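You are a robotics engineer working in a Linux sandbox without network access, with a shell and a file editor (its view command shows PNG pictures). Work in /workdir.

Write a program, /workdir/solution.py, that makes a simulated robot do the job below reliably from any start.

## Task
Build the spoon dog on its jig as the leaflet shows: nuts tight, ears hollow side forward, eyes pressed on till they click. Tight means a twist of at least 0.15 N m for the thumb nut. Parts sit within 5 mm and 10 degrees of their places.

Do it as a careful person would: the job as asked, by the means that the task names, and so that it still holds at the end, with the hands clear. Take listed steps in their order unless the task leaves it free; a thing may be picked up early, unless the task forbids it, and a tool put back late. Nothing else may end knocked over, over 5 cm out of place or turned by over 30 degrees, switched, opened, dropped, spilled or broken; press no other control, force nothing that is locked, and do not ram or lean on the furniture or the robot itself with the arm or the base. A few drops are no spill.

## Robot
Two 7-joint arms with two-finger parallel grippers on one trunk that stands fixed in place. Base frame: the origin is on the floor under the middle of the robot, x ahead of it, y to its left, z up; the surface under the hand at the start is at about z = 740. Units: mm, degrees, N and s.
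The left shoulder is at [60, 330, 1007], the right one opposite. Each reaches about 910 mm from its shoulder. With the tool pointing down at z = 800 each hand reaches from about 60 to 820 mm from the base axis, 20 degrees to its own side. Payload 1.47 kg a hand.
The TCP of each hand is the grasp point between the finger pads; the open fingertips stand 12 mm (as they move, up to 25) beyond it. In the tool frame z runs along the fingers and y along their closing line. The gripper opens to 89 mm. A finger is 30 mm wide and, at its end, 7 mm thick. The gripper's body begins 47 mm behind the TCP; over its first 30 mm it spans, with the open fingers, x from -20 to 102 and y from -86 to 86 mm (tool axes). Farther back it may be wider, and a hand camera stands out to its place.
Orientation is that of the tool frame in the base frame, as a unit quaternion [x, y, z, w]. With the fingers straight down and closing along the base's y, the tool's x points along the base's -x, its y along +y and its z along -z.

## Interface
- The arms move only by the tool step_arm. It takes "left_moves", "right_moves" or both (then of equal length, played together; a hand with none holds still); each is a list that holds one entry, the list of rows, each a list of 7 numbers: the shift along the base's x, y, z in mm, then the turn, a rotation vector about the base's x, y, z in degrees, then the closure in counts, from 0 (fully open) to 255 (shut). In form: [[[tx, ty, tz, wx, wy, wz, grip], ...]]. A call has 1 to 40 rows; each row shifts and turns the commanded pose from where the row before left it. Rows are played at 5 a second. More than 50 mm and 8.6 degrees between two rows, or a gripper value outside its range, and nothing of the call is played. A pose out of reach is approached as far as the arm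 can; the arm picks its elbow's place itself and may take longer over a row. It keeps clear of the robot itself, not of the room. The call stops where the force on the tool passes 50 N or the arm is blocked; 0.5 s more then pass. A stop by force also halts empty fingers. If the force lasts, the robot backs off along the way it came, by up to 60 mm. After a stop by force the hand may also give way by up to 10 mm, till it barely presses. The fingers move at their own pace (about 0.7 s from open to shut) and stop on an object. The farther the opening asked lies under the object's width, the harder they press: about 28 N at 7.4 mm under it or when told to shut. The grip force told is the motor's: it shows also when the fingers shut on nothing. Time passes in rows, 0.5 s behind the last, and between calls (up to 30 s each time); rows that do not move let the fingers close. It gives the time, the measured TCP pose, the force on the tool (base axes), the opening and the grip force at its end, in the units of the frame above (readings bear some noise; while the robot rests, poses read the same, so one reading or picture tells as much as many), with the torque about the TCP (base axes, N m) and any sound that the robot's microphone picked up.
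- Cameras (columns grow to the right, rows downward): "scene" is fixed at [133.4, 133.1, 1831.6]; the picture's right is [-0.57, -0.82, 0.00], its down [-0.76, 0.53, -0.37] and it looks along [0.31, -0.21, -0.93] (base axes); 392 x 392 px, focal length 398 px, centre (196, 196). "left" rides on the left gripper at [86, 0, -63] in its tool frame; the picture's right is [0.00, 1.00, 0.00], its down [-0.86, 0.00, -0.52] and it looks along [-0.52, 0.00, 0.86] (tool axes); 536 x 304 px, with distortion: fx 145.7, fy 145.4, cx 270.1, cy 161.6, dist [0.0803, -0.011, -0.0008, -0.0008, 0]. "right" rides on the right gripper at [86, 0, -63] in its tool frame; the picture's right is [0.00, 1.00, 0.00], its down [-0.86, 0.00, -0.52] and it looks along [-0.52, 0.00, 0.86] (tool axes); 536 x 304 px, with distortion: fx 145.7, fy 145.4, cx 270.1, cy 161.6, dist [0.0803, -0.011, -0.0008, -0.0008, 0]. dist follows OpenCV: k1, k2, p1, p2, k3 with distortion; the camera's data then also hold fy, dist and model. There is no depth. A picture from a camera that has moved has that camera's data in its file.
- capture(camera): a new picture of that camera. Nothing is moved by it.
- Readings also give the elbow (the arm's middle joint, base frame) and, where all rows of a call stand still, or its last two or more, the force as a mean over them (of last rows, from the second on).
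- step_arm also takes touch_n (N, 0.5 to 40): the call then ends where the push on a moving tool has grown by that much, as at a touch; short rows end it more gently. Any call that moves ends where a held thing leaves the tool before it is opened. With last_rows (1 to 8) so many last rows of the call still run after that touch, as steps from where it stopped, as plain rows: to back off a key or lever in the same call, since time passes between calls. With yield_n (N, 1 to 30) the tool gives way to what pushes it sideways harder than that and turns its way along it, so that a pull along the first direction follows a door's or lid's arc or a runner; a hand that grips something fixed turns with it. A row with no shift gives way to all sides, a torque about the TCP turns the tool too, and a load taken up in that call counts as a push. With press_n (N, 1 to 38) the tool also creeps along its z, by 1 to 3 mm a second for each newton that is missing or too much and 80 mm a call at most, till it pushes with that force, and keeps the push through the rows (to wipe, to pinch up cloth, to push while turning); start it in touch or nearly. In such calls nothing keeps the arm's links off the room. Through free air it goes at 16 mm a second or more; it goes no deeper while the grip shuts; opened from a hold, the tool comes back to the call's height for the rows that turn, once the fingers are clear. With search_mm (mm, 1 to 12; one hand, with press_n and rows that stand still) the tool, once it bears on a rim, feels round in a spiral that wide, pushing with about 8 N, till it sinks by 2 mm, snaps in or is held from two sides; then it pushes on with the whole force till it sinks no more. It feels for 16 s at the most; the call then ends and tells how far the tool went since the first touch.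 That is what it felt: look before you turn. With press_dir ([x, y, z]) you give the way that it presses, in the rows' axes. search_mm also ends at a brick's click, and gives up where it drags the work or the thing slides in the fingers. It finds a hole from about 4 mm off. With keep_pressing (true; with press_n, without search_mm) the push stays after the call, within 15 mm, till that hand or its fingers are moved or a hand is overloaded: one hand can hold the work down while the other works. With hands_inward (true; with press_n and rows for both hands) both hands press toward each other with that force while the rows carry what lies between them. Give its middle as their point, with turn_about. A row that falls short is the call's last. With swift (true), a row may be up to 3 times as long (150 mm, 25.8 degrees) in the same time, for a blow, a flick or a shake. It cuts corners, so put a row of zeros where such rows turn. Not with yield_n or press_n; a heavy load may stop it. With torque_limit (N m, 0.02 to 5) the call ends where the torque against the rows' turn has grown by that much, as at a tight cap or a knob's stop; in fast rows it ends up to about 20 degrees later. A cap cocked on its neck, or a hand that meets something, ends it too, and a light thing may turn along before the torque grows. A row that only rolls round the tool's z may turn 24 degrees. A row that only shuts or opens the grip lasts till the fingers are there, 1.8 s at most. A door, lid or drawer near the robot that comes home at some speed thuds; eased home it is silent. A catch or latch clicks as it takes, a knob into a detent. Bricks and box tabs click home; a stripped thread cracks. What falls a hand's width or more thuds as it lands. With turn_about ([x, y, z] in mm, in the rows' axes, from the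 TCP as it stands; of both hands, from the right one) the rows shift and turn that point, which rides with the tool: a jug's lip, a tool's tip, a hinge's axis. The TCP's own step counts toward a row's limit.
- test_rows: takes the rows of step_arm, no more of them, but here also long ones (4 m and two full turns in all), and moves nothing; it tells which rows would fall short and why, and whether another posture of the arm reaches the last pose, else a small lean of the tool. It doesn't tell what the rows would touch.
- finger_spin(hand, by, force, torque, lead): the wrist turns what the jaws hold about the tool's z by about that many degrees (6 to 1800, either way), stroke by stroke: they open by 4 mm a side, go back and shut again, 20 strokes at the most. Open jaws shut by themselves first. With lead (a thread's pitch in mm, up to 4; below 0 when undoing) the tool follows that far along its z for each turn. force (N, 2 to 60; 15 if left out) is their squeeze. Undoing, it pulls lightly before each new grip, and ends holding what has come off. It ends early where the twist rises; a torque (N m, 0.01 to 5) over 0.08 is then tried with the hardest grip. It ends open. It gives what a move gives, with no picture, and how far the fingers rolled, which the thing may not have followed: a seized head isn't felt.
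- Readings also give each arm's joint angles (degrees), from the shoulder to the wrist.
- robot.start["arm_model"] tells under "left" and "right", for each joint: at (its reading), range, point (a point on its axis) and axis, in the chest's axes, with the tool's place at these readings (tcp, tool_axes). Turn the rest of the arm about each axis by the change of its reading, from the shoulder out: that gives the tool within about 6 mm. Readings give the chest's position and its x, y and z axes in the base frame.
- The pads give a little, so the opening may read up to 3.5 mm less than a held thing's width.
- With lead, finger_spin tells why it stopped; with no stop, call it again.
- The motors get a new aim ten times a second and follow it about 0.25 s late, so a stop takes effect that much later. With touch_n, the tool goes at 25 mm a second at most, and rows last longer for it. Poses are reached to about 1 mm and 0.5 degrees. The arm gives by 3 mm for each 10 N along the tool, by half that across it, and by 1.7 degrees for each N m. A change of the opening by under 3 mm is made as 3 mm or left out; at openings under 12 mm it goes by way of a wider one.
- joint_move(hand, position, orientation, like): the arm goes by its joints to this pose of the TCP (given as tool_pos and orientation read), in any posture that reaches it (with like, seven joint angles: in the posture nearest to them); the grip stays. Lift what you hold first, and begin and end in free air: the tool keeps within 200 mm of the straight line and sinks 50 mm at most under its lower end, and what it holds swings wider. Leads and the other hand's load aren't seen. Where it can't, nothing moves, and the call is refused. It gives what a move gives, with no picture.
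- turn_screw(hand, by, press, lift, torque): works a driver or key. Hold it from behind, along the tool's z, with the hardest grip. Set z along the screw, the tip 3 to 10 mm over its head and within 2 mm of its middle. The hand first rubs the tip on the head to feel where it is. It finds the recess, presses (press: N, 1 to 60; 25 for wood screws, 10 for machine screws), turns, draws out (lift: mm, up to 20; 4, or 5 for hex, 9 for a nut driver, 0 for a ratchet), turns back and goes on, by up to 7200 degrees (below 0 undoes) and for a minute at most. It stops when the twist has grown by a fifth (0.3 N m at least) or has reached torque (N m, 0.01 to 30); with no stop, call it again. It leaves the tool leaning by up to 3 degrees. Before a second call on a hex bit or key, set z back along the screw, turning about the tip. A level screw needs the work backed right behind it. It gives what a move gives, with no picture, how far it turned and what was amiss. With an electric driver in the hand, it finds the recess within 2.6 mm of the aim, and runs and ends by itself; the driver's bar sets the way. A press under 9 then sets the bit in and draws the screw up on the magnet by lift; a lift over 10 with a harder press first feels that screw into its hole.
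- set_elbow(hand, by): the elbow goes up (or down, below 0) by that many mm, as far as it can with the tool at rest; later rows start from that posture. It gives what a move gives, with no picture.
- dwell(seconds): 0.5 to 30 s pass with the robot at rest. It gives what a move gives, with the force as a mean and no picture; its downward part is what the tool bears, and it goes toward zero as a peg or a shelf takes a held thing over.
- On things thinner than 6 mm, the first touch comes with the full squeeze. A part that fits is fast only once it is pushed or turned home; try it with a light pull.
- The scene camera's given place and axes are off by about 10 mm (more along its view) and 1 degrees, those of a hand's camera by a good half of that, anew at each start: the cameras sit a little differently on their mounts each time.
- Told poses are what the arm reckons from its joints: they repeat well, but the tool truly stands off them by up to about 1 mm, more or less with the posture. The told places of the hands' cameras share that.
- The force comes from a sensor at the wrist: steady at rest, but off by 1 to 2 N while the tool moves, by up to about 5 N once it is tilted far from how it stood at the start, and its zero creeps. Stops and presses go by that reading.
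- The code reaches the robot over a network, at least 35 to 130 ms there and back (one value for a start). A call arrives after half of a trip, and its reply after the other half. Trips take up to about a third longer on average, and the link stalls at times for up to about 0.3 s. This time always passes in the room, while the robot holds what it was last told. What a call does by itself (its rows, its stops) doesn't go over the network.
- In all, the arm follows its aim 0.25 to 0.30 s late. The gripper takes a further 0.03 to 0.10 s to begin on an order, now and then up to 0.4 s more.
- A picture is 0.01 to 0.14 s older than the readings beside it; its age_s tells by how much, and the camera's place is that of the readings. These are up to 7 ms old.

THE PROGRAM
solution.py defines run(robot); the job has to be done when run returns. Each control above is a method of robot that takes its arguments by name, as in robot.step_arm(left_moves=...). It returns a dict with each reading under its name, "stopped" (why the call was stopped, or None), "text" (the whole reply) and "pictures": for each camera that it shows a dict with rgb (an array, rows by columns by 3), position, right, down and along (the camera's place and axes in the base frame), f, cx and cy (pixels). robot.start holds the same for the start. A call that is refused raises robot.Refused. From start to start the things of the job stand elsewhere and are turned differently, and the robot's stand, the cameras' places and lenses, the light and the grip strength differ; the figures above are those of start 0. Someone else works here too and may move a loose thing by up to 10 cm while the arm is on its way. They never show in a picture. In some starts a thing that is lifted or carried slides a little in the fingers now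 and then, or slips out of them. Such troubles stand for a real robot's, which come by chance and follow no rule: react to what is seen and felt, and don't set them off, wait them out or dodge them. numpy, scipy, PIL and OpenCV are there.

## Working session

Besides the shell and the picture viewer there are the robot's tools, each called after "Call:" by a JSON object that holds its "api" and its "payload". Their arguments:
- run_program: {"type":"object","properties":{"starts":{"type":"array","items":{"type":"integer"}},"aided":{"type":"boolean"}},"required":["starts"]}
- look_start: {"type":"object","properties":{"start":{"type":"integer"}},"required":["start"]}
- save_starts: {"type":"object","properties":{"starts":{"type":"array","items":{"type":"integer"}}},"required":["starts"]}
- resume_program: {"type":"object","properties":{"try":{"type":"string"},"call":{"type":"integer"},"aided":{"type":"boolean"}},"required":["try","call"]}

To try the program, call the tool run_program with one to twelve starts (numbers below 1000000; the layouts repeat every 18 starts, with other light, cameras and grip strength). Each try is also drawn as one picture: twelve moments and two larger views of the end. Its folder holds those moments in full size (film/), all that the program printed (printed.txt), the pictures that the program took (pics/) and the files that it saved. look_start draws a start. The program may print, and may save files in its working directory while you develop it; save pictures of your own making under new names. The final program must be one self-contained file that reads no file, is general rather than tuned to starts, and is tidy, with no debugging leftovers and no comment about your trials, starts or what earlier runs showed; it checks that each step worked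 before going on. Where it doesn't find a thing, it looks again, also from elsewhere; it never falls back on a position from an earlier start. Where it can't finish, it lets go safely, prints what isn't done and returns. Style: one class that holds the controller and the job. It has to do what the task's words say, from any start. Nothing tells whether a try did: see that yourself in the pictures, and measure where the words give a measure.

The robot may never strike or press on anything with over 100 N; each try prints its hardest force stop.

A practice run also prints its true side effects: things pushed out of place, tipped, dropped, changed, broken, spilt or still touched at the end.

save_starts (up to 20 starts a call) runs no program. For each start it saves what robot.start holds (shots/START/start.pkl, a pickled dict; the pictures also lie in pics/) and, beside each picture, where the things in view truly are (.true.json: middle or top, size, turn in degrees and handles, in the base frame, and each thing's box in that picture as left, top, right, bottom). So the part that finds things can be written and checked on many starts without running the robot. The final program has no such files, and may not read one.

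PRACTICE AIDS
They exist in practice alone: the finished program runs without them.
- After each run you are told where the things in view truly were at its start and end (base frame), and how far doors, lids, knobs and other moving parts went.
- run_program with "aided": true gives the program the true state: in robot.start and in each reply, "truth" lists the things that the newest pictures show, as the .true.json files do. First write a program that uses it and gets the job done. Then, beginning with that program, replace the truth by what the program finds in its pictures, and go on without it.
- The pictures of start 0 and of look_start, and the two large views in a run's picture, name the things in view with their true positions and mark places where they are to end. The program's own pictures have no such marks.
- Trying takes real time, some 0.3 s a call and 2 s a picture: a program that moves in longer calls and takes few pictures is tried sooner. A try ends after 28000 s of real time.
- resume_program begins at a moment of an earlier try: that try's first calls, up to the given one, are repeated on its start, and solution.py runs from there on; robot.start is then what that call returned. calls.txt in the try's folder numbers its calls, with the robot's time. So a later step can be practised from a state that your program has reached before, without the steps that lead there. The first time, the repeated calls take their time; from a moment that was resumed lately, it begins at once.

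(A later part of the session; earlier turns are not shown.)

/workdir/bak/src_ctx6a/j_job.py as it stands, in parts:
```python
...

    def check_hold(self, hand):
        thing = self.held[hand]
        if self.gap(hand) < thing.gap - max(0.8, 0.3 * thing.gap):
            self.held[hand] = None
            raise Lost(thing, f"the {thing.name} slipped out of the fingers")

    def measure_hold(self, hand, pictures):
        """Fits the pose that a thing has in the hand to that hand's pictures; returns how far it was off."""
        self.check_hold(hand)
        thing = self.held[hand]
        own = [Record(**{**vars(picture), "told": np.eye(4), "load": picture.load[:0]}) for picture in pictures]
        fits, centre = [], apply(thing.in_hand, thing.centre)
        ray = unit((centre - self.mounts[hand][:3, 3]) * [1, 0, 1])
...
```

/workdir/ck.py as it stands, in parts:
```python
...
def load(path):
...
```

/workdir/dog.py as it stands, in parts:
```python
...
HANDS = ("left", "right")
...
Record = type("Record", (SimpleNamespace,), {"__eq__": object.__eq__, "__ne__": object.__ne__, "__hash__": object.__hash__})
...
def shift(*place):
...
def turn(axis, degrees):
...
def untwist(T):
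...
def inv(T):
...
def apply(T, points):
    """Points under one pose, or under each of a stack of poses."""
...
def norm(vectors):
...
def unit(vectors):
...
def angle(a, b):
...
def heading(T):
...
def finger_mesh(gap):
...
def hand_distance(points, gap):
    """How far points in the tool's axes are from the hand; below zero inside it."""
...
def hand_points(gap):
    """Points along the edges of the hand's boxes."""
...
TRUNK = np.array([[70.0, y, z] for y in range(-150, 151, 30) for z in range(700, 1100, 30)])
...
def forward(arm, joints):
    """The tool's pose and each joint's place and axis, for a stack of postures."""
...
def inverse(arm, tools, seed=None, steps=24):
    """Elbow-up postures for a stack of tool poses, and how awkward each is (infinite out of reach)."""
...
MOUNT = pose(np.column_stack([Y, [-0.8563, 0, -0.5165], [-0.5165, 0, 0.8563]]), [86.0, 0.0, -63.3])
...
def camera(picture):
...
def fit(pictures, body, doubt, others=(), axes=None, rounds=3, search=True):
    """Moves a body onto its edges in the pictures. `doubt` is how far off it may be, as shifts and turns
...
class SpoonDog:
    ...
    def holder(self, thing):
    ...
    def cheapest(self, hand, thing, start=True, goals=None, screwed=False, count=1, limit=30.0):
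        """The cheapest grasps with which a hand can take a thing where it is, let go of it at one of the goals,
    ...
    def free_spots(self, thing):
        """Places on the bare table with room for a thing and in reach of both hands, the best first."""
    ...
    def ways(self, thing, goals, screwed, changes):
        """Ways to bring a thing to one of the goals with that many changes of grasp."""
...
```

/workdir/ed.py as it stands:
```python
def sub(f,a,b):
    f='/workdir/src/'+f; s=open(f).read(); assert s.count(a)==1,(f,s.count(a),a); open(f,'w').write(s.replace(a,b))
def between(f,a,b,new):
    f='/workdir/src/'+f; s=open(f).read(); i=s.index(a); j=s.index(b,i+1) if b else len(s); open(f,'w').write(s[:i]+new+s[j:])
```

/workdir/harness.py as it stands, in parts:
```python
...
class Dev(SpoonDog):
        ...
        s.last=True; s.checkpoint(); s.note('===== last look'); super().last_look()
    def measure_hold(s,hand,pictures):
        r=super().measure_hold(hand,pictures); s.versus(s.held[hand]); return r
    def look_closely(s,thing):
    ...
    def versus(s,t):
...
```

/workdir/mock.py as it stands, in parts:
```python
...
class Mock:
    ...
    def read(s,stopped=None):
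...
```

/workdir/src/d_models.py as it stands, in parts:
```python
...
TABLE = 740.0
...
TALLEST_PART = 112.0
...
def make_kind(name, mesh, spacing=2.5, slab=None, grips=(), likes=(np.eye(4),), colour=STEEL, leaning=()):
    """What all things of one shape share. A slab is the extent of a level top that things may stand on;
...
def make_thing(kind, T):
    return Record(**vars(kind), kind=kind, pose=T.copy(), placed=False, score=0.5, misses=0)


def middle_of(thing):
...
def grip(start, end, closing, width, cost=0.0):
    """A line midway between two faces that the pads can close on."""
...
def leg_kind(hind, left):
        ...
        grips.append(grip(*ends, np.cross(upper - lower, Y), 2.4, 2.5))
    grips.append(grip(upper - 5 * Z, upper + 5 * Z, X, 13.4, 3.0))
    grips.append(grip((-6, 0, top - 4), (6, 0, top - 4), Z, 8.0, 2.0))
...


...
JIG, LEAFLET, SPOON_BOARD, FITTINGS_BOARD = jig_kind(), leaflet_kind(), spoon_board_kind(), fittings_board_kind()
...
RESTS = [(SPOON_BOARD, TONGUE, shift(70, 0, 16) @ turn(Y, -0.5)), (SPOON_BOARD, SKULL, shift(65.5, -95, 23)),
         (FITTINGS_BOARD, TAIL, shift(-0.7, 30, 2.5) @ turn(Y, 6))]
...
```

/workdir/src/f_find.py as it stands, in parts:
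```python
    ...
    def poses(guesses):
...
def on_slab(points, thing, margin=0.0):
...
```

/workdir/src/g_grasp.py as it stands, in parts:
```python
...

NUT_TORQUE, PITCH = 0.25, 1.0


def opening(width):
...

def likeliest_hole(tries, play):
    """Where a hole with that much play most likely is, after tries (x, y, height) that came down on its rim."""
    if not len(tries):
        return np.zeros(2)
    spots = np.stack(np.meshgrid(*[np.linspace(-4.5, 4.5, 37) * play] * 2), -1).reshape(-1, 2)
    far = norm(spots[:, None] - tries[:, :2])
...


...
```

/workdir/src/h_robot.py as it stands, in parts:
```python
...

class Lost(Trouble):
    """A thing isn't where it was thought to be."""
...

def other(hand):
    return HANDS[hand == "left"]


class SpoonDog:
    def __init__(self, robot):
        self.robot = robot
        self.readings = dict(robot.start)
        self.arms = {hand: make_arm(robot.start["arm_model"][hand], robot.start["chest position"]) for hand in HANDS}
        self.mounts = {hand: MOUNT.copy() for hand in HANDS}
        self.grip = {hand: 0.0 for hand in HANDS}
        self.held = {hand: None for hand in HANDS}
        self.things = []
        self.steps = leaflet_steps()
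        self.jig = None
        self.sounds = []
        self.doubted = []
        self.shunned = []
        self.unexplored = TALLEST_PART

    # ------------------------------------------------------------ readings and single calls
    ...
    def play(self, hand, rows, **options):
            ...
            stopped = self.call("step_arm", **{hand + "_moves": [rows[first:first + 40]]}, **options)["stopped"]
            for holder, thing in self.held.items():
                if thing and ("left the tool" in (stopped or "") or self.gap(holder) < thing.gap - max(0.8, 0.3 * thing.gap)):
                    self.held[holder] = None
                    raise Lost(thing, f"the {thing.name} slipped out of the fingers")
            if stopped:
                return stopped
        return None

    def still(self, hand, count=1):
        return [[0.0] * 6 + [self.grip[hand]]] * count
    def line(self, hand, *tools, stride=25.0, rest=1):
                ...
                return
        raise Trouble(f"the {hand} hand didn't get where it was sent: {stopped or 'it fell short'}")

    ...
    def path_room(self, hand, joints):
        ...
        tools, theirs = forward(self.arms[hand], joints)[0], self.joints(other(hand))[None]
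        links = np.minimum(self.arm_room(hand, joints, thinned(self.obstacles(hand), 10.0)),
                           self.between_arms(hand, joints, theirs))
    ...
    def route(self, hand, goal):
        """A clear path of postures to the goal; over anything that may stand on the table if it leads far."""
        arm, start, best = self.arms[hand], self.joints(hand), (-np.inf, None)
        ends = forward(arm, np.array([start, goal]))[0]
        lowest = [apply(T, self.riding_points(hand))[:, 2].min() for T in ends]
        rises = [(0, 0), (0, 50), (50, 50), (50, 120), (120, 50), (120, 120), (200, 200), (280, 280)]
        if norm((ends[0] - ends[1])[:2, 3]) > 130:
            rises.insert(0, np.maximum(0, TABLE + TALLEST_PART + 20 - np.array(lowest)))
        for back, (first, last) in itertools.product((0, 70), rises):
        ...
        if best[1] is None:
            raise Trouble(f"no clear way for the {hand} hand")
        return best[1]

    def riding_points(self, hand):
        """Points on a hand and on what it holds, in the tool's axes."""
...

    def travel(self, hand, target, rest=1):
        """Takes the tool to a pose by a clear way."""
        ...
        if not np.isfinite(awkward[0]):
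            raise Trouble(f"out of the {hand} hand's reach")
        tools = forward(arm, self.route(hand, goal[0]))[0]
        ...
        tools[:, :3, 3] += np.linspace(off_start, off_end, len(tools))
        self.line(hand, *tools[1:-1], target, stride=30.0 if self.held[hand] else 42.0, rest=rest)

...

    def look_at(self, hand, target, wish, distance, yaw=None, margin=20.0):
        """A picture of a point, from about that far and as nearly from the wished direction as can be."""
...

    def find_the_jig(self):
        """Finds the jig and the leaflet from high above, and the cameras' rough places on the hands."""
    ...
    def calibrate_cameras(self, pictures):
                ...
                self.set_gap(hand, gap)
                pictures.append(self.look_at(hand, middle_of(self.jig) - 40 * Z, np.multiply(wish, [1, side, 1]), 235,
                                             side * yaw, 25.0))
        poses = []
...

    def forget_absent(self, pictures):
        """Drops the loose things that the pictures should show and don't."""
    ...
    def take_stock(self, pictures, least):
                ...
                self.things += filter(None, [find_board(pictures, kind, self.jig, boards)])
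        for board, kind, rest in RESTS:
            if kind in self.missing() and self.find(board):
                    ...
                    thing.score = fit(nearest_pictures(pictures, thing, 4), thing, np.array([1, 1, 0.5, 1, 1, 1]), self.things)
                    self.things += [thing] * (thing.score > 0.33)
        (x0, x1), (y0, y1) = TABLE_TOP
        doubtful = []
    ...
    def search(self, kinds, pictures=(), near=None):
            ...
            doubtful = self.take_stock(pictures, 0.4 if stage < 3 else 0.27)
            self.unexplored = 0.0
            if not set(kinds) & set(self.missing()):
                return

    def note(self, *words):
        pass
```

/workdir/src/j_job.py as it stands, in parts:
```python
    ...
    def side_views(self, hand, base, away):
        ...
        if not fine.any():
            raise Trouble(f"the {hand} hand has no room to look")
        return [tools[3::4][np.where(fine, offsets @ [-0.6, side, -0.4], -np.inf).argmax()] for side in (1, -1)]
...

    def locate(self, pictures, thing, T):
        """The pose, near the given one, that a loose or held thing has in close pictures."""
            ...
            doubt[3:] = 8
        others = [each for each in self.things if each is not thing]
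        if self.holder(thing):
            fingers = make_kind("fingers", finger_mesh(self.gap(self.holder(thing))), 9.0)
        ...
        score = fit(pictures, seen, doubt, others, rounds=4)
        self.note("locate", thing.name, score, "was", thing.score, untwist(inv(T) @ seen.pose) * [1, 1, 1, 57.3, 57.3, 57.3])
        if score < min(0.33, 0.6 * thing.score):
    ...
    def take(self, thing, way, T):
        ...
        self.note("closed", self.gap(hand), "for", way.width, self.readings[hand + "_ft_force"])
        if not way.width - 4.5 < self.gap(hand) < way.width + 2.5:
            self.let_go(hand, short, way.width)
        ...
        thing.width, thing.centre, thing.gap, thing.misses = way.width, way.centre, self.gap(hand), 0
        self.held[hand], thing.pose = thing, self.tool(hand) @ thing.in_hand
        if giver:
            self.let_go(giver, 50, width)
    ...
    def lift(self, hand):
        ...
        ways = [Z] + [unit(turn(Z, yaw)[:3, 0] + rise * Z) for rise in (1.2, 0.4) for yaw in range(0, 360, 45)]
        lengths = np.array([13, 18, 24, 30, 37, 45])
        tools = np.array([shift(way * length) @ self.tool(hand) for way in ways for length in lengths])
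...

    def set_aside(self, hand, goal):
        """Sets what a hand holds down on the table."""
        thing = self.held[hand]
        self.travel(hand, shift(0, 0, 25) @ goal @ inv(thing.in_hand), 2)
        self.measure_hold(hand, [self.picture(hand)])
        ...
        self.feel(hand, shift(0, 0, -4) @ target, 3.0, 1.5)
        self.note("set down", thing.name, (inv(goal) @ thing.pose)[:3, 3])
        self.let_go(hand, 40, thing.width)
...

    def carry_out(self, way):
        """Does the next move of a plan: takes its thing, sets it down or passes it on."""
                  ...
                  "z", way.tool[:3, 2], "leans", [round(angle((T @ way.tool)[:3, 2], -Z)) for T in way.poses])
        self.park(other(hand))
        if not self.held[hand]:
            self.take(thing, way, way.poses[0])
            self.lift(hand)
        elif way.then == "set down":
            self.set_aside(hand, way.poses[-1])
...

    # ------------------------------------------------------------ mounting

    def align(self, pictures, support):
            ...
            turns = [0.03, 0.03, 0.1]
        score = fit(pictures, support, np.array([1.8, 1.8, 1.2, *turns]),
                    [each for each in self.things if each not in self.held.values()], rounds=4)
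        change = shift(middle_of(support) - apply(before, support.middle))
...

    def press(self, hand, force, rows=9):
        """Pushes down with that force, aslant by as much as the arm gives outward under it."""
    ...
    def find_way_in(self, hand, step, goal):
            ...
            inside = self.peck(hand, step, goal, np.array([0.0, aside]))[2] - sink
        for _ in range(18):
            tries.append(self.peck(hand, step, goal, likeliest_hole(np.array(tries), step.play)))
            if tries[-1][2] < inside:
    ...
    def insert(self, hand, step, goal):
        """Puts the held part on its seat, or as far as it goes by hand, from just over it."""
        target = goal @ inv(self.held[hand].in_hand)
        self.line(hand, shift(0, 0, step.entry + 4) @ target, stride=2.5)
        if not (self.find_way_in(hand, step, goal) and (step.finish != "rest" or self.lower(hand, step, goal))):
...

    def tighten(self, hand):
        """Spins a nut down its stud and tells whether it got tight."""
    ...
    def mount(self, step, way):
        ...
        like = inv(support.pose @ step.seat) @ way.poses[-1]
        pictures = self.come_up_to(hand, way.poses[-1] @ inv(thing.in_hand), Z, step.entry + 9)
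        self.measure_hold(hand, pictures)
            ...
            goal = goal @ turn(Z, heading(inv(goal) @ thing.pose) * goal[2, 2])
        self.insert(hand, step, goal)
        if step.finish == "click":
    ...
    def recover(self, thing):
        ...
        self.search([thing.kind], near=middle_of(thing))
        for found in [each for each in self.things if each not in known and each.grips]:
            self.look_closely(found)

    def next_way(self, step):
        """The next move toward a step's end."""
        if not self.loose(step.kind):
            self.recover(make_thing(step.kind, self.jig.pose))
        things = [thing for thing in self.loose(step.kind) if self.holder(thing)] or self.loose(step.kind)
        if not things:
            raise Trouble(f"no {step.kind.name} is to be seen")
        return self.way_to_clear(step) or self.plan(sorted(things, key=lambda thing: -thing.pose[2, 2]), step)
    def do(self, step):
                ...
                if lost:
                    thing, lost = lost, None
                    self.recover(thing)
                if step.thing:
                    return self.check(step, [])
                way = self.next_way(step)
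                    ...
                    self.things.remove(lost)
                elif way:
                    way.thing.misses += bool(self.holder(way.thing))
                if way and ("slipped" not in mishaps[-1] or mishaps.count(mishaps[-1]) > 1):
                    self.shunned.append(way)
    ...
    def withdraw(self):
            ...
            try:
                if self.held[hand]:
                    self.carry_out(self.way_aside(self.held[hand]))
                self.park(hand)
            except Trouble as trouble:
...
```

```bash
cd /workdir && cat > tmp/e1.py <<'EOF'
from ed import *
H,J,G,D,F='h_robot.py','j_job.py','g_grasp.py','d_models.py','f_find.py'
sub(H,'''class Lost(Trouble):''','''class Blocked(Trouble):
    """A hand can't get where it is to go."""


class Lost(Trouble):''')
sub(H,'''def other(hand):
    return HANDS[hand == "left"]
''','''def other(hand):
    return HANDS[hand == "left"]


def viewpoints(target, distance):
    """Tool poses whose cameras show a point from about that far, and how far each view is from the ideal."""
    attitudes = [(lean, 0) for lean in (0, -20, 20, -40, 40, -60, -80)] + list(itertools.product((25, 60), (90, -90)))
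    tools = np.array([facing(target, yaw, lean) @ turn(Z, roll) for yaw in range(0, 360, 20) for lean, roll in attitudes])
    tilts, farther = np.array(list(itertools.product((0, 14, 28), (1.0, 1.25, 1.6, 2.2)))).T
    backs = np.array([shift(-apply(MOUNT, turn(X, tilt)[:3, 2] * length)) for tilt, length in zip(tilts, distance * farther)])
    return (tools[:, None] @ backs).reshape(-1, 4, 4), np.tile((tilts / 30) ** 2 + 4 * (farther - 1), len(tools))


def from_side(wish, yaw=None):
    """A rating of views by how nearly they are from the wished direction, with the tool turned to that yaw."""
    def dislike(tools, sides):
        askew = 0 if yaw is None else angle(tools[:, :3, 0] * [1, 1, 0], facing((0, 0, 0), yaw)[:3, 0])
        return (angle(sides, wish) / 15) ** 2 + (askew / 40) ** 2
    return dislike
''')
between(H,'''            for holder, thing in self.held.items():
                if thing and ("left the tool"''','''            if stopped:
                return stopped''','''            for holder, thing in self.held.items():
                if thing and ("left the tool" in (stopped or "") or self.gap(holder) < thing.gap - max(0.8, 0.3 * thing.gap)):
                    self.check_hold(holder)
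''')
sub(H,'''    def still(self, hand, count=1):''','''    def check_hold(self, hand):
        """Tells, once the fingers have come to rest, what has become of a thing that has moved between them."""
        thing = self.held[hand]
        self.call("step_arm", **{hand + "_moves": [self.still(hand, 2)]})
        thing.gap = self.gap(hand)
        if thing.gap < 0.8:
            self.held[hand] = None
            raise Lost(thing, f"the {thing.name} slipped out of the fingers")
        thing.misses += MOST_MISSES
        raise Trouble(f"the {thing.name} has slid in the fingers")

    def still(self, hand, count=1):''')
sub(H,'''raise Trouble(f"the {hand} hand didn't get where''','''raise Blocked(f"the {hand} hand didn't get where''')
sub(H,'''        links = np.minimum(self.arm_room(hand, joints, thinned(self.obstacles(hand), 10.0)),''',
'''        links = np.minimum(self.arm_room(hand, joints, thinned(self.obstacles(hand)[:-len(TRUNK)], 10.0)),''')
sub(H,'''        """A clear path of postures to the goal; over anything that may stand on the table if it leads far."""''',
'''        """A clear path of postures to the goal. An empty hand goes far over anything that may stand on the table;
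        a load is carried as low as it can be."""''')
sub(H,'''        lowest = [apply(T, self.riding_points(hand))[:, 2].min() for T in ends]
        rises = [(0, 0), (0, 50), (50, 50), (50, 120), (120, 50), (120, 120), (200, 200), (280, 280)]
        if norm((ends[0] - ends[1])[:2, 3]) > 130:
''','''        rises = [(0, 0), (0, 50), (50, 0), (50, 50), (50, 120), (120, 50), (120, 120), (200, 200), (280, 280)]
        if norm((ends[0] - ends[1])[:2, 3]) > 130 and not self.held[hand]:
            lowest = [apply(T, hand_points(round(self.gap(hand))))[:, 2].min() for T in ends]
''')
sub(H,'''raise Trouble(f"no clear way for''','''raise Blocked(f"no clear way for''')
between(H,'''    def riding_points(''','''    def travel(''','')
sub(H,'''raise Trouble(f"out of the {hand}''','''raise Blocked(f"out of the {hand}''')
sub(H,'''stride=30.0 if self.held[hand] else 42.0''','''stride=24.0 if self.held[hand] else 42.0''')
between(H,'''    def look_at(''','''    def find_the_jig(''','''    def look_at(self, hand, target, distance, dislike, margin=20.0):
        """A picture of a point from about that far. `dislike` rates tool poses and the sides from which they look."""
        tools, cost = viewpoints(target, distance)
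        cost = cost + dislike(tools, unit((tools @ MOUNT)[:, :3, 3] - target))
        points, tries = thinned(self.obstacles(hand, with_other=False), 8.0), 0
        for group in np.array_split(np.argsort(cost), 16):
            group = group[self.tool_room(hand, tools[group]) >= margin]
            awkward, joints = self.posture_cost(hand, tools[group], points)
            total = cost[group] + awkward + (np.abs(joints - self.joints(hand)) * [1, 1, 1, 1, 1, 1, 0.6]).max(1) / 60
            while np.isfinite(total).any() and tries < 5:
                best = total.argmin()
                if self.path_room(hand, joints[[best]])[0] > 15:
                    tries += 1
                    try:
                        self.travel(hand, tools[group[best]], 2)
                        return self.picture(hand)
                    except Blocked as trouble:
                        self.note("look_at", trouble)
                        total[np.abs(joints - joints[best]).max(1) < 30] = np.inf
                total[best] = np.inf
        raise Blocked(f"the {hand} hand can't look at {np.round(target)}")

''')
sub(H,'''                pictures.append(self.look_at(hand, middle_of(self.jig) - 40 * Z, np.multiply(wish, [1, side, 1]), 235,
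                                             side * yaw, 25.0))''','''                dislike = from_side(np.multiply(wish, [1, side, 1]), side * yaw)
                pictures.append(self.look_at(hand, middle_of(self.jig) - 40 * Z, 235, dislike, 25.0))''')
sub(H,'''                    self.park(other(hand))
                    try:
                        pictures.append(self.look_at(hand, spot, wish, distance))
                    except Trouble as trouble:''','''                    try:
                        self.park(other(hand))
                        pictures.append(self.look_at(hand, spot, distance, from_side(wish)))
                    except Blocked as trouble:''')
between(H,'''    def forget_absent(''','''        for board, kind, rest in RESTS:''','''    def gone(self, pictures, thing):
        """Whether a loose thing is missing from pictures that should show it."""
        close = [picture for picture in nearest_pictures(pictures, thing, 4)
                 if norm(camera(picture)[:3, 3] - middle_of(thing)) < 400]
        seen, others = make_thing(thing.kind, thing.pose), [each for each in self.things if each is not thing]
        score = fit(close, seen, np.array([1.5, 1.5, 0.5, 0.2, 0.2, 1.0]), others)
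        if len(close) > 1 and seen.marks > 12 and score < min(0.33, 0.55 * thing.score):
            self.note("absent", thing.name, score, thing.score)
        return len(close) > 1 and seen.marks > 12 and score < min(0.33, 0.55 * thing.score)

    def follow_board(self, pictures, kind):
        """Finds a board anew. If it has been moved, what lay on it is forgotten."""
        old = self.find(kind)
        new = find_board(pictures, kind, self.jig, [thing for thing in self.things if thing.slab and thing is not old])
        if new and old:
            score = fit(nearest_pictures(pictures, old, 5), make_thing(kind, old.pose), np.full(6, 0.3), search=False)
            self.note("board", kind.name, apart(kind, old.pose, new.pose), new.score, score)
            if apart(kind, old.pose, new.pose) < 3 or new.score < 1.15 * score:
                return
            self.things = [thing for thing in self.things if self.holder(thing) or not on_slab(middle_of(thing), old)]
        self.things += filter(None, [new])

    def take_stock(self, pictures, least):
        """Finds in the pictures the boards and parts whose places aren't known. Returns the doubtful finds."""
        for kind in (SPOON_BOARD, FITTINGS_BOARD):
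            self.follow_board(pictures, kind)
        self.things = [thing for thing in self.things
                       if not thing.grips or thing.placed or self.holder(thing) or not self.gone(pictures, thing)]
''')
sub(H,'''                    self.things += [thing] * (thing.score > 0.33)''','''                    self.things += [thing] * (thing.score > 0.33)
                    thing.racked = True''')
sub(H,'''            self.unexplored = 0.0
            if not set(kinds)''','''            self.unexplored = 45.0 * bool(set(kinds) & set(self.missing()))
            if not self.unexplored:
                return
        self.unexplored = 0.0
        if 0:
            if not set(kinds)''')
between(H,'''        if 0:
''','''    def note(''','\n')
sub(D,'''placed=False, score=0.5, misses=0)''','''placed=False, racked=False, score=0.5, misses=0)''')
sub(D,'''grips.append(grip(upper - 5 * Z, upper + 5 * Z, X, 13.4, 3.0))''','''grips.append(grip(upper - 5 * Z, upper + 5 * Z, X, 13.4, 4.5))''')
sub(G,'''NUT_TORQUE, PITCH = 0.25, 1.0
''','''NUT_TORQUE, PITCH = 0.25, 1.0
MOST_MISSES = 4  # after so many mishaps with one hold, the thing is put down as it is
''')
sub(G,'''def likeliest_hole(tries, play):
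    """Where a hole with that much play most likely is, after tries (x, y, height) that came down on its rim."""''',
'''def likeliest_hole(tries, play, reach):
    """Where, within reach, a hole with that much play most likely is, after tries (x, y, height) that came down
    on its rim."""''')
sub(G,'''np.linspace(-4.5, 4.5, 37) * play]''','''np.linspace(-reach, reach, 31)]''')

# ---- the job
sub(J,'''raise Trouble(f"the {hand} hand has no room to look")''','''raise Blocked(f"the {hand} hand has no room to look")''')
between(J,'''        others = [each for each in self.things if each is not thing]
        if self.holder(thing):''','''        self.note("locate"''','''        score = fit(pictures, seen, doubt, self.beside(thing), rounds=4)
''')
sub(J,'''    def locate(self''','''    def beside(self, thing):
        """All else that may hide a thing from a camera, the fingers that hold something included."""
        fingers = [make_thing(make_kind("fingers", finger_mesh(self.gap(hand)), 9.0), self.tool(hand))
                   for hand in HANDS if self.held[hand]]
        return [each for each in self.things if each is not thing] + fingers

    def locate(self''')
sub(J,'''        if not way.width - 4.5 < self.gap(hand) < way.width + 2.5:''','''        if not max(0.8, min(way.width - 4.5, 0.35 * way.width)) < self.gap(hand) < way.width + 2.5:''')
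sub(J,'''        self.held[hand], thing.pose = thing, self.tool(hand) @ thing.in_hand
        if giver:''','''        self.held[hand], thing.pose, thing.down = thing, self.tool(hand) @ thing.in_hand, -self.tool(hand)[2, :3]
        if giver:''')
between(J,'''        lengths = np.array([13''','''    def set_aside(''','''        tools = np.array([shift(way * length) @ self.tool(hand) for way in ways for length in (8, 13, 18, 24, 30, 37, 45)])
        clear = self.tool_room(hand, tools).reshape(len(ways), -1).min(1).clip(None, 8)
        best = 0 if clear[0] > min(2, clear.max() - 1.5) else clear.argmax()
        self.note("lift", best, clear[0], clear.max())
        self.line(hand, shift(ways[best] * 45) @ self.tool(hand), stride=6.0)

    def watch(self, hand):
        """The other hand's pictures of what a hand holds, from sides square to its own camera's."""
        thing, pictures = self.held[hand], []
        points = apply(thing.in_hand, thinned(thing.points, thing.radius))
        sides_seen = [unit((self.tool(hand) @ MOUNT)[:3, 3] - middle_of(thing))]

        def dislike(tools, sides):
            eyes = (inv(self.tool(hand)) @ tools @ MOUNT)[:, None, None, :3, 3]
            sights = points[:, None] + unit(eyes - points[:, None]) * np.array([[5], [12], [22], [35], [55], [80], [110]])
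            screened = hand_distance(sights.reshape(-1, 3), self.gap(hand)).reshape(sights.shape[:3]).min(2) < 0
            return 6 * screened.mean(1) + 5 * ((sides @ np.transpose(sides_seen)) ** 2).sum(1)

        self.set_gap(other(hand), 50.0)
        for _ in range(2):
            try:
                pictures.append(self.look_at(other(hand), middle_of(thing), 115 + 0.6 * thing.radius, dislike))
                sides_seen.append(unit(camera(pictures[-1])[:3, 3] - middle_of(thing)))
                self.note("watch", sides_seen[-1] * 10, norm(camera(pictures[-1])[:3, 3] - middle_of(thing)), "own", sides_seen[0] * 10)
            except Blocked as trouble:
                self.note("watch", trouble)
        self.park(other(hand))
        return pictures

    def measure_hold(self, hand, own, watched=()):
        """Fits the pose that a thing has in the hand, where it may have slid, to that hand's own pictures and the
        other hand's; returns how far it was off."""
        thing, tool, fits = self.held[hand], self.tool(hand), []
        pictures = [Record(**{**vars(picture), "told": tool, "load": picture.load[:0]}) for picture in own] + list(watched)
        axes, others = tool @ shift(apply(thing.in_hand, thing.centre)), self.beside(thing)
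        doubts = [(0, [0.8, 0.5, 0.8, 1.5, 2, 1.5])] + [(drop, [1.5, 0.6, 3, 2.5, 7, 4]) for drop in (0, 7, 14, 21)]
        for drop, doubt in doubts[:5 if watched else 2]:
            seen = make_thing(thing.kind, tool @ shift(drop * thing.down) @ thing.in_hand)
            seen.score = fit(pictures, seen, np.array(doubt), others, axes, rounds=4)
            fits.append(seen)
        seen = max(fits, key=lambda each: each.score * (1.1 if each is fits[0] else 1))
        change = apart(thing.kind, seen.pose, thing.pose)
        self.note("in hand", thing.name, [round(each.score, 2) for each in fits], seen.marks,
                  apply(inv(tool) @ seen.pose, thing.centre) - apply(thing.in_hand, thing.centre), untwist(inv(tool) @ seen.pose @ inv(thing.in_hand))[3:] * 57.3)
        thing.pose, thing.in_hand = seen.pose, inv(tool) @ seen.pose
        return change

''')
between(J,'''        self.travel(hand, shift(0, 0, 25) @ goal @ inv(thing.in_hand), 2)''','''        self.note("set down"''','''        self.travel(hand, shift(0, 0, 30) @ goal @ inv(thing.in_hand), 2)
        if self.measure_hold(hand, [self.picture(hand)], self.watch(hand)) > 3:
            return
        target = goal @ inv(thing.in_hand)
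        self.line(hand, shift(0, 0, 12) @ target, stride=6.0)
        self.feel(hand, shift(0, 0, -4) @ target, 3.0, 1.5)
''')
sub(J,'''    def carry_out(''','''    def put_down(self, hand):
        """Feels what a hand holds down onto the table, however it may sit in the fingers."""
        thing = self.held[hand]
        self.park(other(hand))
        turns = np.array([facing((0, 0, 0), yaw, lean) @ turn(Z, roll) for yaw in range(0, 360, 30)
                          for lean in (0, 25, 50) for roll in range(0, 360, 90 if lean else 360)])
        riding = np.concatenate([apply(thing.in_hand, thing.points), hand_points(round(self.gap(hand)))])
        middles = apply(turns, apply(thing.in_hand, thing.middle)[None])[:, 0]
        lowest = apply(turns, riding)[..., 2].min(1)
        points = thinned(self.obstacles(hand, with_other=False), 8.0)
        for spot in self.free_spots(thing):
            tools = turns.copy()
            tools[:, :3, 3] = spot - np.column_stack([middles[:, :2], lowest - 40])
            cost = self.posture_cost(hand, tools, points)[0] + (middles[:, 2] - lowest) / 6
            cost[self.tool_room(hand, tools) < 25] = np.inf
            if np.isfinite(cost).any():
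                self.travel(hand, tools[cost.argmin()])
                self.feel(hand, shift(0, 0, -70) @ self.tool(hand), 3.0, 3.0)
                return self.let_go(hand, 60, thing.width + 15)
        raise Trouble(f"no room to put the {thing.name} down")

    def carry_out(''')
sub(J,'''        score = fit(pictures, support, np.array([1.8, 1.8, 1.2, *turns]),
                    [each for each in self.things if each not in self.held.values()], rounds=4)''','''        score = fit(pictures, support, np.array([1.8, 1.8, 1.2, *turns]),
                    [each for each in self.things if each not in self.held.values()], rounds=4)''')
sub(J,'''    def press(self, hand''','''    def agree_on(self, pictures, support):
        """Shifts pictures so that they show a support where it is known to be."""
        for picture in pictures:
            seen = make_thing(support.kind, support.pose)
            score = fit([picture], seen, np.array([1.2, 1.2, 1.2, 0.02, 0.02, 0.02]), self.beside(support))
            self.note("  agree", score, seen.marks, middle_of(support) - middle_of(seen))
            if score > 0.25:
                picture.told = shift(middle_of(support) - middle_of(seen)) @ picture.told
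        return pictures

    def press(self, hand''')
sub(J,'''        for _ in range(18):
            tries.append(self.peck(hand, step, goal, likeliest_hole(np.array(tries), step.play)))''','''        reach = step.play + min(1.6 + 0.8 * self.held[hand].misses, 2.4)
        for _ in range(12):
            tries.append(self.peck(hand, step, goal, likeliest_hole(np.array(tries), step.play, reach)))''')
between(J,'''        target = goal @ inv(self.held[hand].in_hand)
        self.line(hand, shift(0, 0, step.entry + 4)''','''    def tighten(''','''        over = shift(0, 0, step.entry + 14) @ goal @ inv(self.held[hand].in_hand)
        try:
            self.line(hand, over, shift(0, 0, -10) @ over, stride=2.5)
            if not (self.find_way_in(hand, step, goal) and (step.finish != "rest" or self.lower(hand, step, goal))):
                raise Trouble(f"the {step.name} stays {self.off_seat(hand, goal)[2]:.1f} mm off its seat")
        except Trouble:
            self.line(hand, shift(0, 0, over[2, 3] - self.tool(hand)[2, 3]) @ self.tool(hand), stride=5.0)
            raise

''')
between(J,'''        pictures = self.come_up_to(hand, way.poses[-1] @ inv(thing.in_hand), Z, step.entry + 9)''','''        self.insert(hand, step, goal)''','''        pictures = self.come_up_to(hand, way.poses[-1] @ inv(thing.in_hand), Z, step.entry + 20)
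        self.align(pictures, support)
        change = self.measure_hold(hand, pictures, self.agree_on(self.watch(hand), support))
        self.sounds, goal = [], support.pose @ step.seat @ like
        if len(thing.likes) > 1:
            goal = goal @ turn(Z, heading(inv(goal) @ thing.pose) * goal[2, 2])
        if change > 8 or change > 2.5 and not self.cheapest(hand, thing, goals=goal[None], screwed=step.finish == "screw"):
            raise Trouble(f"the {step.name} has moved in the fingers")
''')
sub(J,'''if each not in known and each.grips]:''','''if each not in known and each.grips and not each.racked]:''')
sub(J,'''        """The next move toward a step's end."""
''','''        """The next move toward a step's end."""
        for hand, thing in self.held.items():
            if thing and thing.misses >= MOST_MISSES:
                self.put_down(hand)
                raise Lost(thing, f"the {thing.name} was put down")
''')
sub(J,'''                elif way:
                    way.thing.misses += bool(self.holder(way.thing))
''','''                for thing in filter(None, self.held.values()):
                    thing.misses += 1 if way else MOST_MISSES
''')
sub(J,'''                    thing, lost = lost, None
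                    self.recover(thing)
''','''                    thing, lost = lost, None
                    if not self.fell_in_place(step, thing):
                        self.recover(thing)
''')
sub(J,'''    def next_way(''','''    def fell_in_place(self, step, thing):
        """Whether a part that was lost over its seat has come down on it."""
        seat = make_thing(step.kind, self.find(step.support).pose @ step.seat)
        if thing.kind is not step.kind or norm((middle_of(seat) - middle_of(thing))[:2]) > 35:
            return False
        pictures, fits = self.views_of(seat), []
        for rise in (0, step.entry / 2, step.entry):
            fits.append(make_thing(step.kind, shift(0, 0, rise) @ seat.pose))
            fits[-1].score = fit(pictures, fits[-1], np.array([1.5, 1.5, 2, 4, 4, 6]), self.things, rounds=4)
        seen = max(fits, key=lambda each: each.score)
        self.note("fell in place?", [(each.score, apart(step.kind, each.pose, seat.pose)) for each in fits])
        if seen.score < 0.45 or (seen.pose - seat.pose)[2, 3] < -2.5:
            return False
        self.things.append(seen)
        if step.finish != "screw" and apart(step.kind, seen.pose, seat.pose) < 3:
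            seen.pose, seen.placed, step.thing, step.fast = seat.pose, True, seen, step.finish == "rest"
        return True

    def next_way(''')
sub(J,'''                if self.held[hand]:
                    self.carry_out(self.way_aside(self.held[hand]))
''','''                if self.held[hand]:
                    self.put_down(hand)
''')
EOF
./py tmp/e1.py && python3 - <<'EOF'
s=open('/workdir/harness.py').read()
s=s.replace("""    def measure_hold(s,hand,pictures):
        r=super().measure_hold(hand,pictures); s.versus(s.held[hand]); return r""","""    def measure_hold(s,hand,*a):
        r=super().measure_hold(hand,*a); s.versus(s.held[hand]); return r""")
open('/workdir/harness.py','w').write(s)
EOF
python3 build.py && grep -n "def search" -A24 src/h_robot.py
```

```text
427:    def search(self, kinds, pictures=(), near=None):
428-        """Looks for what is missing till these kinds are found: near a place if one is given, then all over the
429-        table, then closer."""
430-        pictures, doubtful = list(pictures), []
431-        for stage in range(near is None, 4):
432-            if stage == 0:
433-                corners = ((-70, -70), (60, -60), (60, 60), (-70, 70))
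434-                pictures += self.survey([near * [1, 1, 0] + (x, y, TABLE) for x, y in corners], 230)
435-            elif stage == 1:
436-                self.unexplored = TALLEST_PART
437-                pictures += self.survey(self.table_spots())
438-            else:
439-                for wish in SLANTS:
440-                    pictures += self.survey([middle_of(thing) for thing in doubtful[:3]], 130, wish)
441-            doubtful = self.take_stock(pictures, 0.4 if stage < 3 else 0.27)
442-            self.unexplored = 45.0 * bool(set(kinds) & set(self.missing()))
443-            if not self.unexplored:
444-                return
445-        self.unexplored = 0.0
446-
447-    def note(self, *words):
448-        pass
```

```bash
cd /workdir && W=170 X="agree\|found\|absent" ./lg 021_start5 236 200 | grep "way\|closed\|closely\|truth\|TROUBLE\|in hand" | head -36
```

```text
[238 p76] closely left hind leg 0.60 0.49 [486 -327 769] up [-0.3 -0.9 0.3] moved 0.90
[238 p76]    truth [-0.8 0.3 -0.3] tilt 71.67 72
[238 p76] way left hind leg right set down 13.84 width 15.70 tip [0.5 2.0 104] z [0.2 0.7 -0.7] leans (27 45)
[245 p79] TROUBLE no room for the fingers at the left hind leg
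[245 p79] way left hind leg right pass 17.83 width 13.40 tip [-9.9 -26.5 84.9] z [0.0 0.9 0.5] leans (50)
[255 p82] closed 5.70 for 13.40 (0.00 -1.00 1.60)
[257 p82] TROUBLE the fingers didn't close on the left hind leg
[271 p89] closely left hind leg 0.56 0.48 [485 -329 766] up [-0.0 -1.0 0.3] moved 2.04
[271 p89]    truth [-1.3 0.6 -0.1] tilt 73.69 74
[271 p89] way left hind leg right set down 15.65 width 15.70 tip [0.0 -4.1 99.0] z [0.0 0.5 -0.9] leans (44 30)
[281 p92] closed 14.90 for 15.70 (0.20 -0.70 0.10)
[282 p92] TROUBLE the left hind leg slipped out of the fingers
[323 p110] closely eye 0.61 0.65 [407 -57.4 747] up [0.0 -0.0 1.0] moved 8.06
[323 p110]    truth [-0.4 -0.4 0.5] tilt 0.09 0
[342 p117] closely left hind leg 0.68 0.51 [413 -122 766] up [-0.0 -1.0 0.1] moved 1.23
[342 p117]    truth [0.1 0.0 -0.0] tilt 85.64 85
[342 p117] way left hind leg right mount 9.75 width 13.40 tip [-9.9 -29.2 64.4] z [0.0 0.7 -0.7] leans (41 45)
[352 p120] closed 5.90 for 13.40 (-0.60 -0.50 1.80)
[354 p120] TROUBLE the fingers didn't close on the left hind leg
[368 p127] closely left hind leg 0.54 0.47 [414 -123 766] up [0.0 -1.0 0.1] moved 1.59
[368 p127]    truth [-0.0 0.4 0.0] tilt 85.86 85
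[374 p130] closely ear 0.44 0.23 [444 -286 779] up [0.1 -0.0 1.0] moved 6.04
[374 p130]    truth [7.1 -68.5 -2.4] tilt 4.12 8
[374 p130] way left hind leg left mount 10.12 width 13.40 tip [-9.9 -29.2 64.4] z [0.0 0.7 -0.7] leans (41 45)
[385 p133] closed 5.90 for 13.40 (-2.00 -0.40 1.10)
[387 p133] TROUBLE the fingers didn't close on the left hind leg
[402 p140] closely left hind leg 0.54 0.46 [413 -124 766] up [-0.0 -1.0 0.1] moved 1.74
[402 p140]    truth [-0.6 0.4 0.2] tilt 85.85 85
[402 p140] way left hind leg right mount 11.25 width 13.40 tip [-9.9 -29.2 64.4] z [0.0 0.7 -0.7] leans (41 45)
[411 p143] closed 5.90 for 13.40 (-0.30 -0.30 1.90)
[413 p143] TROUBLE the fingers didn't close on the left hind leg
[427 p150] closely left hind leg 0.53 0.47 [413 -124 766] up [-0.0 -1.0 0.1] moved 1.63
[427 p150]    truth [0.4 0.7 0.2] tilt 85.92 85
[433 p153] closely ear 0.48 0.45 [434 -164 781] up [0.1 0.1 1.0] moved 33.24
[433 p153]    truth [0.2 0.3 0.3] tilt 9.44 9
[439 p156] closely spacer 0.42 0.27 [468 -201 759] up [-0.6 -0.7 -0.4] moved 3.97
```

```bash
cd /workdir && cat > tmp/e2.py <<'EOF'
from ed import *
H,J,G,D,F='h_robot.py','j_job.py','g_grasp.py','d_models.py','f_find.py'
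sub(J,'''        if not max(0.8, min(way.width - 4.5, 0.35 * way.width)) < self.gap(hand) < way.width + 2.5:''','''        least = way.width - 4.5 if len(thing.likes) > 1 else np.clip(way.width - 4.5, 0.8, 4)
        if not least < self.gap(hand) < way.width + 2.5:''')
between(J,'''        """Sets what a hand holds down on the table."""''','''        target = goal @ inv(thing.in_hand)''','''        """Sets what a hand holds down on the table, from a little above."""
        thing = self.held[hand]
''')
between(J,'''        elif way.then == "set down":''','''    # ------------------------------------------------------------ mounting''','''            return
        self.travel(hand, (way.meeting if way.then == "pass" else shift(0, 0, 30) @ way.poses[-1]) @ inv(thing.in_hand), 2)
        if self.measure_hold(hand, [self.picture(hand)], self.watch(hand)) > 3:
            raise Trouble(f"the {thing.name} has moved in the fingers")
        if way.then == "pass":
            self.take(thing, way.taker, thing.pose)
        else:
            self.set_aside(hand, way.poses[-1])

''')
sub(J,'''own, watched=()):''','''own, watched):''')
sub(J,'''for picture in own] + list(watched)''','''for picture in own] + watched''')
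sub(J,'''self.set_gap(other(hand), 50.0)''','''self.set_gap(other(hand), 60.0)''')
EOF
./py tmp/e2.py && ./rs && export OPENBLAS_NUM_THREADS=1 OMP_NUM_THREADS=1 && (time timeout 550 python3 mock.py 0 > tmp/mock0.out 2>&1 &  timeout 550 python3 mock.py 4 > tmp/mock4.out 2>&1; wait); tail -5 tmp/mock0.out tmp/mock4.out; grep -h "watch\|TROUBLE\|look_at" tmp/mock/0/log.txt | cut -c1-140 | head -50
```

```text
[83 t135 c27 p33] watch [1.7 -8.5 5.1] 170.07 own [-10.0 -0.1 -0.7]
[86 t146 c28 p34] watch [0.7 -0.2 10.0] 170.07 own [-10.0 -0.1 -0.7]
[116 t198 c34 p42] look_at no clear way for the left hand
[118 t202 c34 p43] watch [-1.1 8.6 5.0] 142.57 own [3.3 0.6 9.4]
[118 t202 c35 p43] look_at no clear way for the left hand
[120 t210 c36 p44] watch [-8.4 -3.1 4.5] 178.79 own [3.3 0.6 9.4]
[120 t210 c36 p44] TROUBLE no clear way for the left hand
[120 t210 c37 p44] TROUBLE no clear way for the left hand
[120 t210 c41 p44] TROUBLE no clear way for the left hand
[120 t210 c44 p44] TROUBLE no clear way for the left hand
[120 t210 c45 p44] TROUBLE no clear way for the left hand
real	0m46.748s
user	0m45.721s
sys	0m0.360s
tail: option used in invalid context -- 5
```

```bash
cd /workdir && cat tmp/mock0.out tmp/mock4.out | tail -40; grep -h "watch\|TROUBLE\|look_at" tmp/mock/4/log.txt | cut -c1-140 | head -20; cat tmp/q2.py
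```

```text
MOCK t158 contact spine 0.2
MOCK t159 placed spine
Stopped: the right front leg can't be mounted: no clear way for the left hand.
The right hand stays where it is: no clear way for the left hand.
The left hand stays where it is: no clear way for the left hand.
Not done: right front leg, right hind leg, left front leg, left hind leg, shoulder spacer, hip spacer, shoulder nut, hip nut, tail, tongue, skull, neck nut, left eye, right eye, left ear, right ear.
MOCK t239 contact spine 0.1
MOCK t240 placed spine
MOCK t364 contact right front leg 0.4
MOCK t365 placed right front leg
MOCK t428 contact right hind leg 0.3
MOCK t429 placed right hind leg
MOCK t492 contact left front leg 0.2
MOCK t493 placed left front leg
MOCK t557 contact left hind leg 0.1
MOCK t559 placed left hind leg
Stopped: the shoulder spacer can't be mounted: no clear way for the right hand.
The left hand stays where it is: no clear way for the right hand.
The right hand stays where it is: no clear way for the right hand.
Not done: shoulder spacer, hip spacer, shoulder nut, hip nut, tail, tongue, skull, neck nut, left eye, right eye, left ear, right ear.
[97 t165 c41 p40] watch [6.2 -0.5 7.8] 174.69 own [-3.1 9.2 2.6]
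[99 t171 c41 p41] watch [-7.2 -2.8 6.3] 174.69 own [-3.1 9.2 2.6]
[122 t218 c44 p48] watch [-4.8 8.5 2.1] 197.14 own [2.9 -0.1 9.6]
[122 t218 c44 p48] look_at no clear way for the left hand
[124 t224 c45 p49] watch [-9.1 3.5 2.0] 155.96 own [2.9 -0.1 9.6]
[149 t277 c54 p56] watch [7.1 6.2 3.2] 172.51 own [-1.9 2.9 9.4]
[151 t286 c55 p57] watch [-7.4 6.5 2.0] 137.07 own [-1.9 2.9 9.4]
[175 t341 c58 p64] watch [-8.4 -2.9 4.6] 243.23 own [-7.1 -3.3 6.2]
[177 t349 c59 p65] watch [4.4 -7.6 4.8] 330.78 own [-7.1 -3.3 6.2]
[204 t399 c66 p73] look_at no clear way for the right hand
[206 t406 c66 p74] watch [-7.6 0.1 6.5] 190.08 own [2.0 -4.5 8.7]
[208 t414 c67 p75] watch [1.5 -8.6 4.9] 240.43 own [2.0 -4.5 8.7]
[237 t472 c73 p84] watch [-3.6 -1.1 9.3] 157.34 own [7.2 -3.3 6.1]
[239 t476 c74 p85] watch [-8.5 -2.2 4.8] 156.70 own [7.2 -3.3 6.1]
[271 t539 c80 p94] watch [-8.0 3.1 5.2] 136.98 own [3.1 -2.0 9.3]
[271 t539 c80 p94] look_at no clear way for the left hand
[271 t539 c81 p94] look_at no clear way for the left hand
[273 t545 c82 p95] watch [1.4 8.7 4.7] 223.63 own [3.1 -2.0 9.3]
[303 t602 c96 p103] look_at no clear way for the right hand
[305 t609 c97 p104] watch [-8.4 -2.8 4.7] 129.53 own [6.5 -1.7 7.4]
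from ck import *
def why(d,h,q):
    m,r=link_balls(d.arms[h],q[None]); m=m[0]; o=[]
    for t in d.things+[Record(name='other',pose=d.tool(other(h)),points=hand_points(30)),Record(name='trunk',pose=np.eye(4),points=TRUNK)]:
        c=cKDTree(apply(t.pose,t.points)).query(m)[0]-r
        if c.min()<5: o.append((t.name,int(c.argmin()),round(c.min()),fmt(m[c.argmin()])))
    print(h,fmt(q),'tool',fmt(forward(d.arms[h],q[None])[0][0][:3,3]),o,'between',d.between_arms(h,q[None],d.joints(other(h))[None]),'tool room',d.tool_room(h,forward(d.arms[h],q[None])[0]))
if __name__=='__main__':
    d=load('runs/021_start4/c117.pkl'); why(d,'right',d.joints('right')); why(d,'right',inverse(d.arms['right'],d.tool('right')[None])[0][0]); print(d.readings['right_elbow'])
    import glob
    d=load('runs/021_start5/c1065.pkl')
    for h in HANDS: why(d,h,d.joints(h))
```

```bash
cd /workdir && cat > tmp/e3.py <<'EOF'
from ed import *
H,J,G,D,F='h_robot.py','j_job.py','g_grasp.py','d_models.py','f_find.py'
between(H,'''    def route(''','''    def travel(''','''    def detours(self, hand, start, goal):
        """Ever wider ways between two postures, each as the postures to pass. An empty hand goes far over anything
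        that may stand on the table; a load is carried as low as it can be."""
        arm, chance = self.arms[hand], np.random.default_rng(len(self.shunned))
        ends = forward(arm, np.array([start, goal]))[0]
        rises = [(0, 0), (0, 50), (50, 0), (50, 50), (50, 120), (120, 50), (120, 120), (200, 200), (280, 280)]
        if norm((ends[0] - ends[1])[:2, 3]) > 130 and not self.held[hand]:
            lowest = [apply(T, hand_points(round(self.gap(hand))))[:, 2].min() for T in ends]
            rises.insert(0, np.maximum(0, TABLE + TALLEST_PART + 20 - np.array(lowest)))
        for back, (first, last) in itertools.product((0, 70), rises):
            out, before = inverse(arm, ends @ shift(0, 0, -back), np.array([start, goal]), 8)[0]
            yield [start, out, self.lifted(hand, out, first), self.lifted(hand, before, last), before, goal]
        for _ in range(60):
            backs = np.array([shift(0, 0, -length) for length in chance.uniform(0, 90, 2)])
            steps = chance.normal((-40, 0.25 * arm.point[0, 1], 50), 80, (2, 3)) * chance.uniform(0.3, 1.3, (2, 1))
            near = inverse(arm, ends @ backs, np.array([start, goal]), 8)[0]
            far, awkward = inverse(arm, np.array([shift(step) for step in steps]) @ ends @ backs, near, 12)
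            if np.isfinite(awkward).all() and np.abs(far - near).max() < 120:
                yield [start, near[0], far[0], far[1], near[1], goal]

    def route(self, hand, goal):
        """A clear path of postures to the goal."""
        best = (-np.inf, None)
        for number, stops in enumerate(self.detours(hand, self.joints(hand), goal)):
            steps = [int((np.abs(b - a) * [3, 3, 2, 2, 1.3, 1.3, 0.8]).max() / 3) + 1 for a, b in zip(stops, stops[1:])]
            path = np.vstack([np.linspace(a, b, count + 1) for a, b, count in zip(stops, stops[1:], steps)])
            clear = self.path_room(hand, path)
            along = np.concatenate([[0], np.cumsum(norm(np.diff(forward(self.arms[hand], path)[0][:, :3, 3], axis=0)))])
            wanted = np.minimum(20, np.minimum(clear[0] + 0.15 * along, clear[-1] + 0.15 * (along[-1] - along)))
            spare = (clear - wanted).min()
            if spare > best[0] and (spare > -1.5 or clear.min() > min(4, clear[0] - 1, clear[-1] - 1)):
                best = (spare, path)
            if best[0] > -1.5 - 0.25 * max(0, number - 18):
                break
        if number > 18:
            self.note("route", hand, number, best[0])
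        if best[1] is None:
            raise Blocked(f"no clear way for the {hand} hand")
        return best[1]

''')
EOF
./py tmp/e3.py && ./rs && export OPENBLAS_NUM_THREADS=1 OMP_NUM_THREADS=1 && (timeout 550 python3 mock.py 0 > tmp/mock0.out 2>&1 &  timeout 550 python3 mock.py 4 > tmp/mock4.out 2>&1; wait); grep -hv "placed\|contact" tmp/mock0.out tmp/mock4.out | tail -20; grep -h "route\|TROUBLE\|look_at\|END" tmp/mock/[04]/log.txt | cut -c1-140 | head -70
```

```text
MOCK t926 released nut 0.0
MOCK t1207 released eye 0.0
Stopped: the left eye can't be mounted: the left eye stays 2.0 mm off its seat.
Not done: left eye, right eye, left ear, right ear.
MOCK: unreachable left [ 624.3 -187.   914.3]
MOCK t1165 released nut 0.0
MOCK t1461 released eye 0.0
Stopped: the left eye can't be mounted: no clear way for the left hand.
The right hand stays where it is: no clear way for the left hand.
The left hand stays where it is: no clear way for the left hand.
Not done: left eye, right eye, left ear, right ear.
[116 t198 c36 p42] route left 56 -0.77
[118 t206 c39 p43] route left 75 -inf
[118 t206 c39 p43] look_at no clear way for the left hand
[118 t206 c40 p43] route left 43 -7.73
[141 t250 c46 p49] route right 35 -5.70
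[149 t266 c48 p53] route left 21 5.00
[178 t324 c56 p62] route left 38 -6.35
[180 t331 c59 p63] route left 61 -12.23
[209 t392 c65 p72] route left 20 5.00
[241 t459 c83 p82] route left 20 0.29
[245 t468 c84 p84] route left 25 5.00
[304 t586 c99 p102] route left 35 -5.66
[306 t593 c101 p103] route left 26 -8.53
[337 t655 c105 p112] route left 21 0.33
[341 t664 c106 p114] route left 24 4.12
[371 t715 c111 p122] route left 26 -1.87
[405 t786 c118 p132] route right 34 -5.44
[409 t795 c119 p134] route right 28 -2.62
[436 t845 c126 p142] route right 39 -5.63
[440 t853 c128 p144] route right 47 5.00
[494 t966 c146 p158] route right 21 -1.16
[496 t973 c149 p159] route right 53 -1.05
[528 t1029 c155 p168] route right 32 -4.95
[530 t1037 c156 p169] route right 29 2.41
[561 t1103 c157 p170] TROUBLE the left eye stays 4.1 mm off its seat
[567 t1110 c159 p173] route right 26 1.69
[569 t1117 c160 p174] route right 28 -3.82
[600 t1184 c161 p175] TROUBLE the left eye stays 4.3 mm off its seat
[634 t1257 c172 p186] route left 24 5.00
[663 t1319 c173 p186] TROUBLE the left eye stays 3.8 mm off its seat
[702 t1394 c175 p191] TROUBLE the left eye stays 3.7 mm off its seat
[730 t1453 c196 p200] route left 77 -inf
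[730 t1453 c196 p200] look_at no clear way for the left hand
[730 t1453 c198 p200] route left 78 -inf
[730 t1453 c198 p200] look_at no clear way for the left hand
[730 t1453 c199 p200] route left 30 -3.83
[764 t1530 c201 p202] TROUBLE the left eye stays 3.6 mm off its seat
[770 t1538 c203 p205] route left 42 -1.08
[772 t1546 c205 p206] route left 50 -9.34
[804 t1620 c206 p207] TROUBLE the left eye stays 3.5 mm off its seat
[868 t1756 c228 p218] TROUBLE the left eye stays 4.1 mm off its seat
[876 t1773 c230 p222] route right 38 -3.40
[878 t1776 c232 p223] route right 37 -6.15
[907 t1839 c233 p223] TROUBLE the left eye stays 1.7 mm off its seat
[935 t1908 c250 p232] route right 22 5.00
[939 t1917 c252 p234] route right 30 -4.38
[968 t1979 c253 p234] TROUBLE the left eye stays 3.8 mm off its seat
[974 t1987 c254 p237] route right 21 2.33
[978 t1995 c255 p239] route right 24 1.18
[1007 t2059 c256 p239] TROUBLE the left eye stays 3.8 mm off its seat
[1034 t2111 c282 p248] route right 21 0.00
[1038 t2120 c283 p250] route right 23 0.00
[1067 t2183 c284 p250] TROUBLE the left eye stays 1.8 mm off its seat
[1073 t2191 c286 p253] route right 24 -0.06
[1077 t2199 c288 p255] route right 31 -2.33
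[1106 t2262 c289 p255] TROUBLE the left eye stays 4.0 mm off its seat
[1138 t2328 c321 p265] route left 22 0.83
[1141 t2339 c323 p266] route left 27 -2.51
[1170 t2402 c324 p266] TROUBLE the left eye stays 3.8 mm off its seat
[1178 t2417 c326 p270] route left 19 3.00
[1181 t2427 c327 p271] route left 20 5.00
[1210 t2490 c328 p271] TROUBLE the left eye stays 3.7 mm off its seat
[1239 t2552 c356 p280] route left 74 -inf
[1239 t2552 c356 p280] look_at no clear way for the left hand
[1239 t2552 c358 p280] route left 75 -inf
[1239 t2552 c358 p280] look_at no clear way for the left hand
[1239 t2552 c359 p280] route left 49 -4.57
[1273 t2628 c361 p282] TROUBLE the left eye stays 3.6 mm off its seat
[1279 t2636 c364 p285] route left 77 -inf
[1279 t2636 c364 p285] look_at no clear way for the left hand
```

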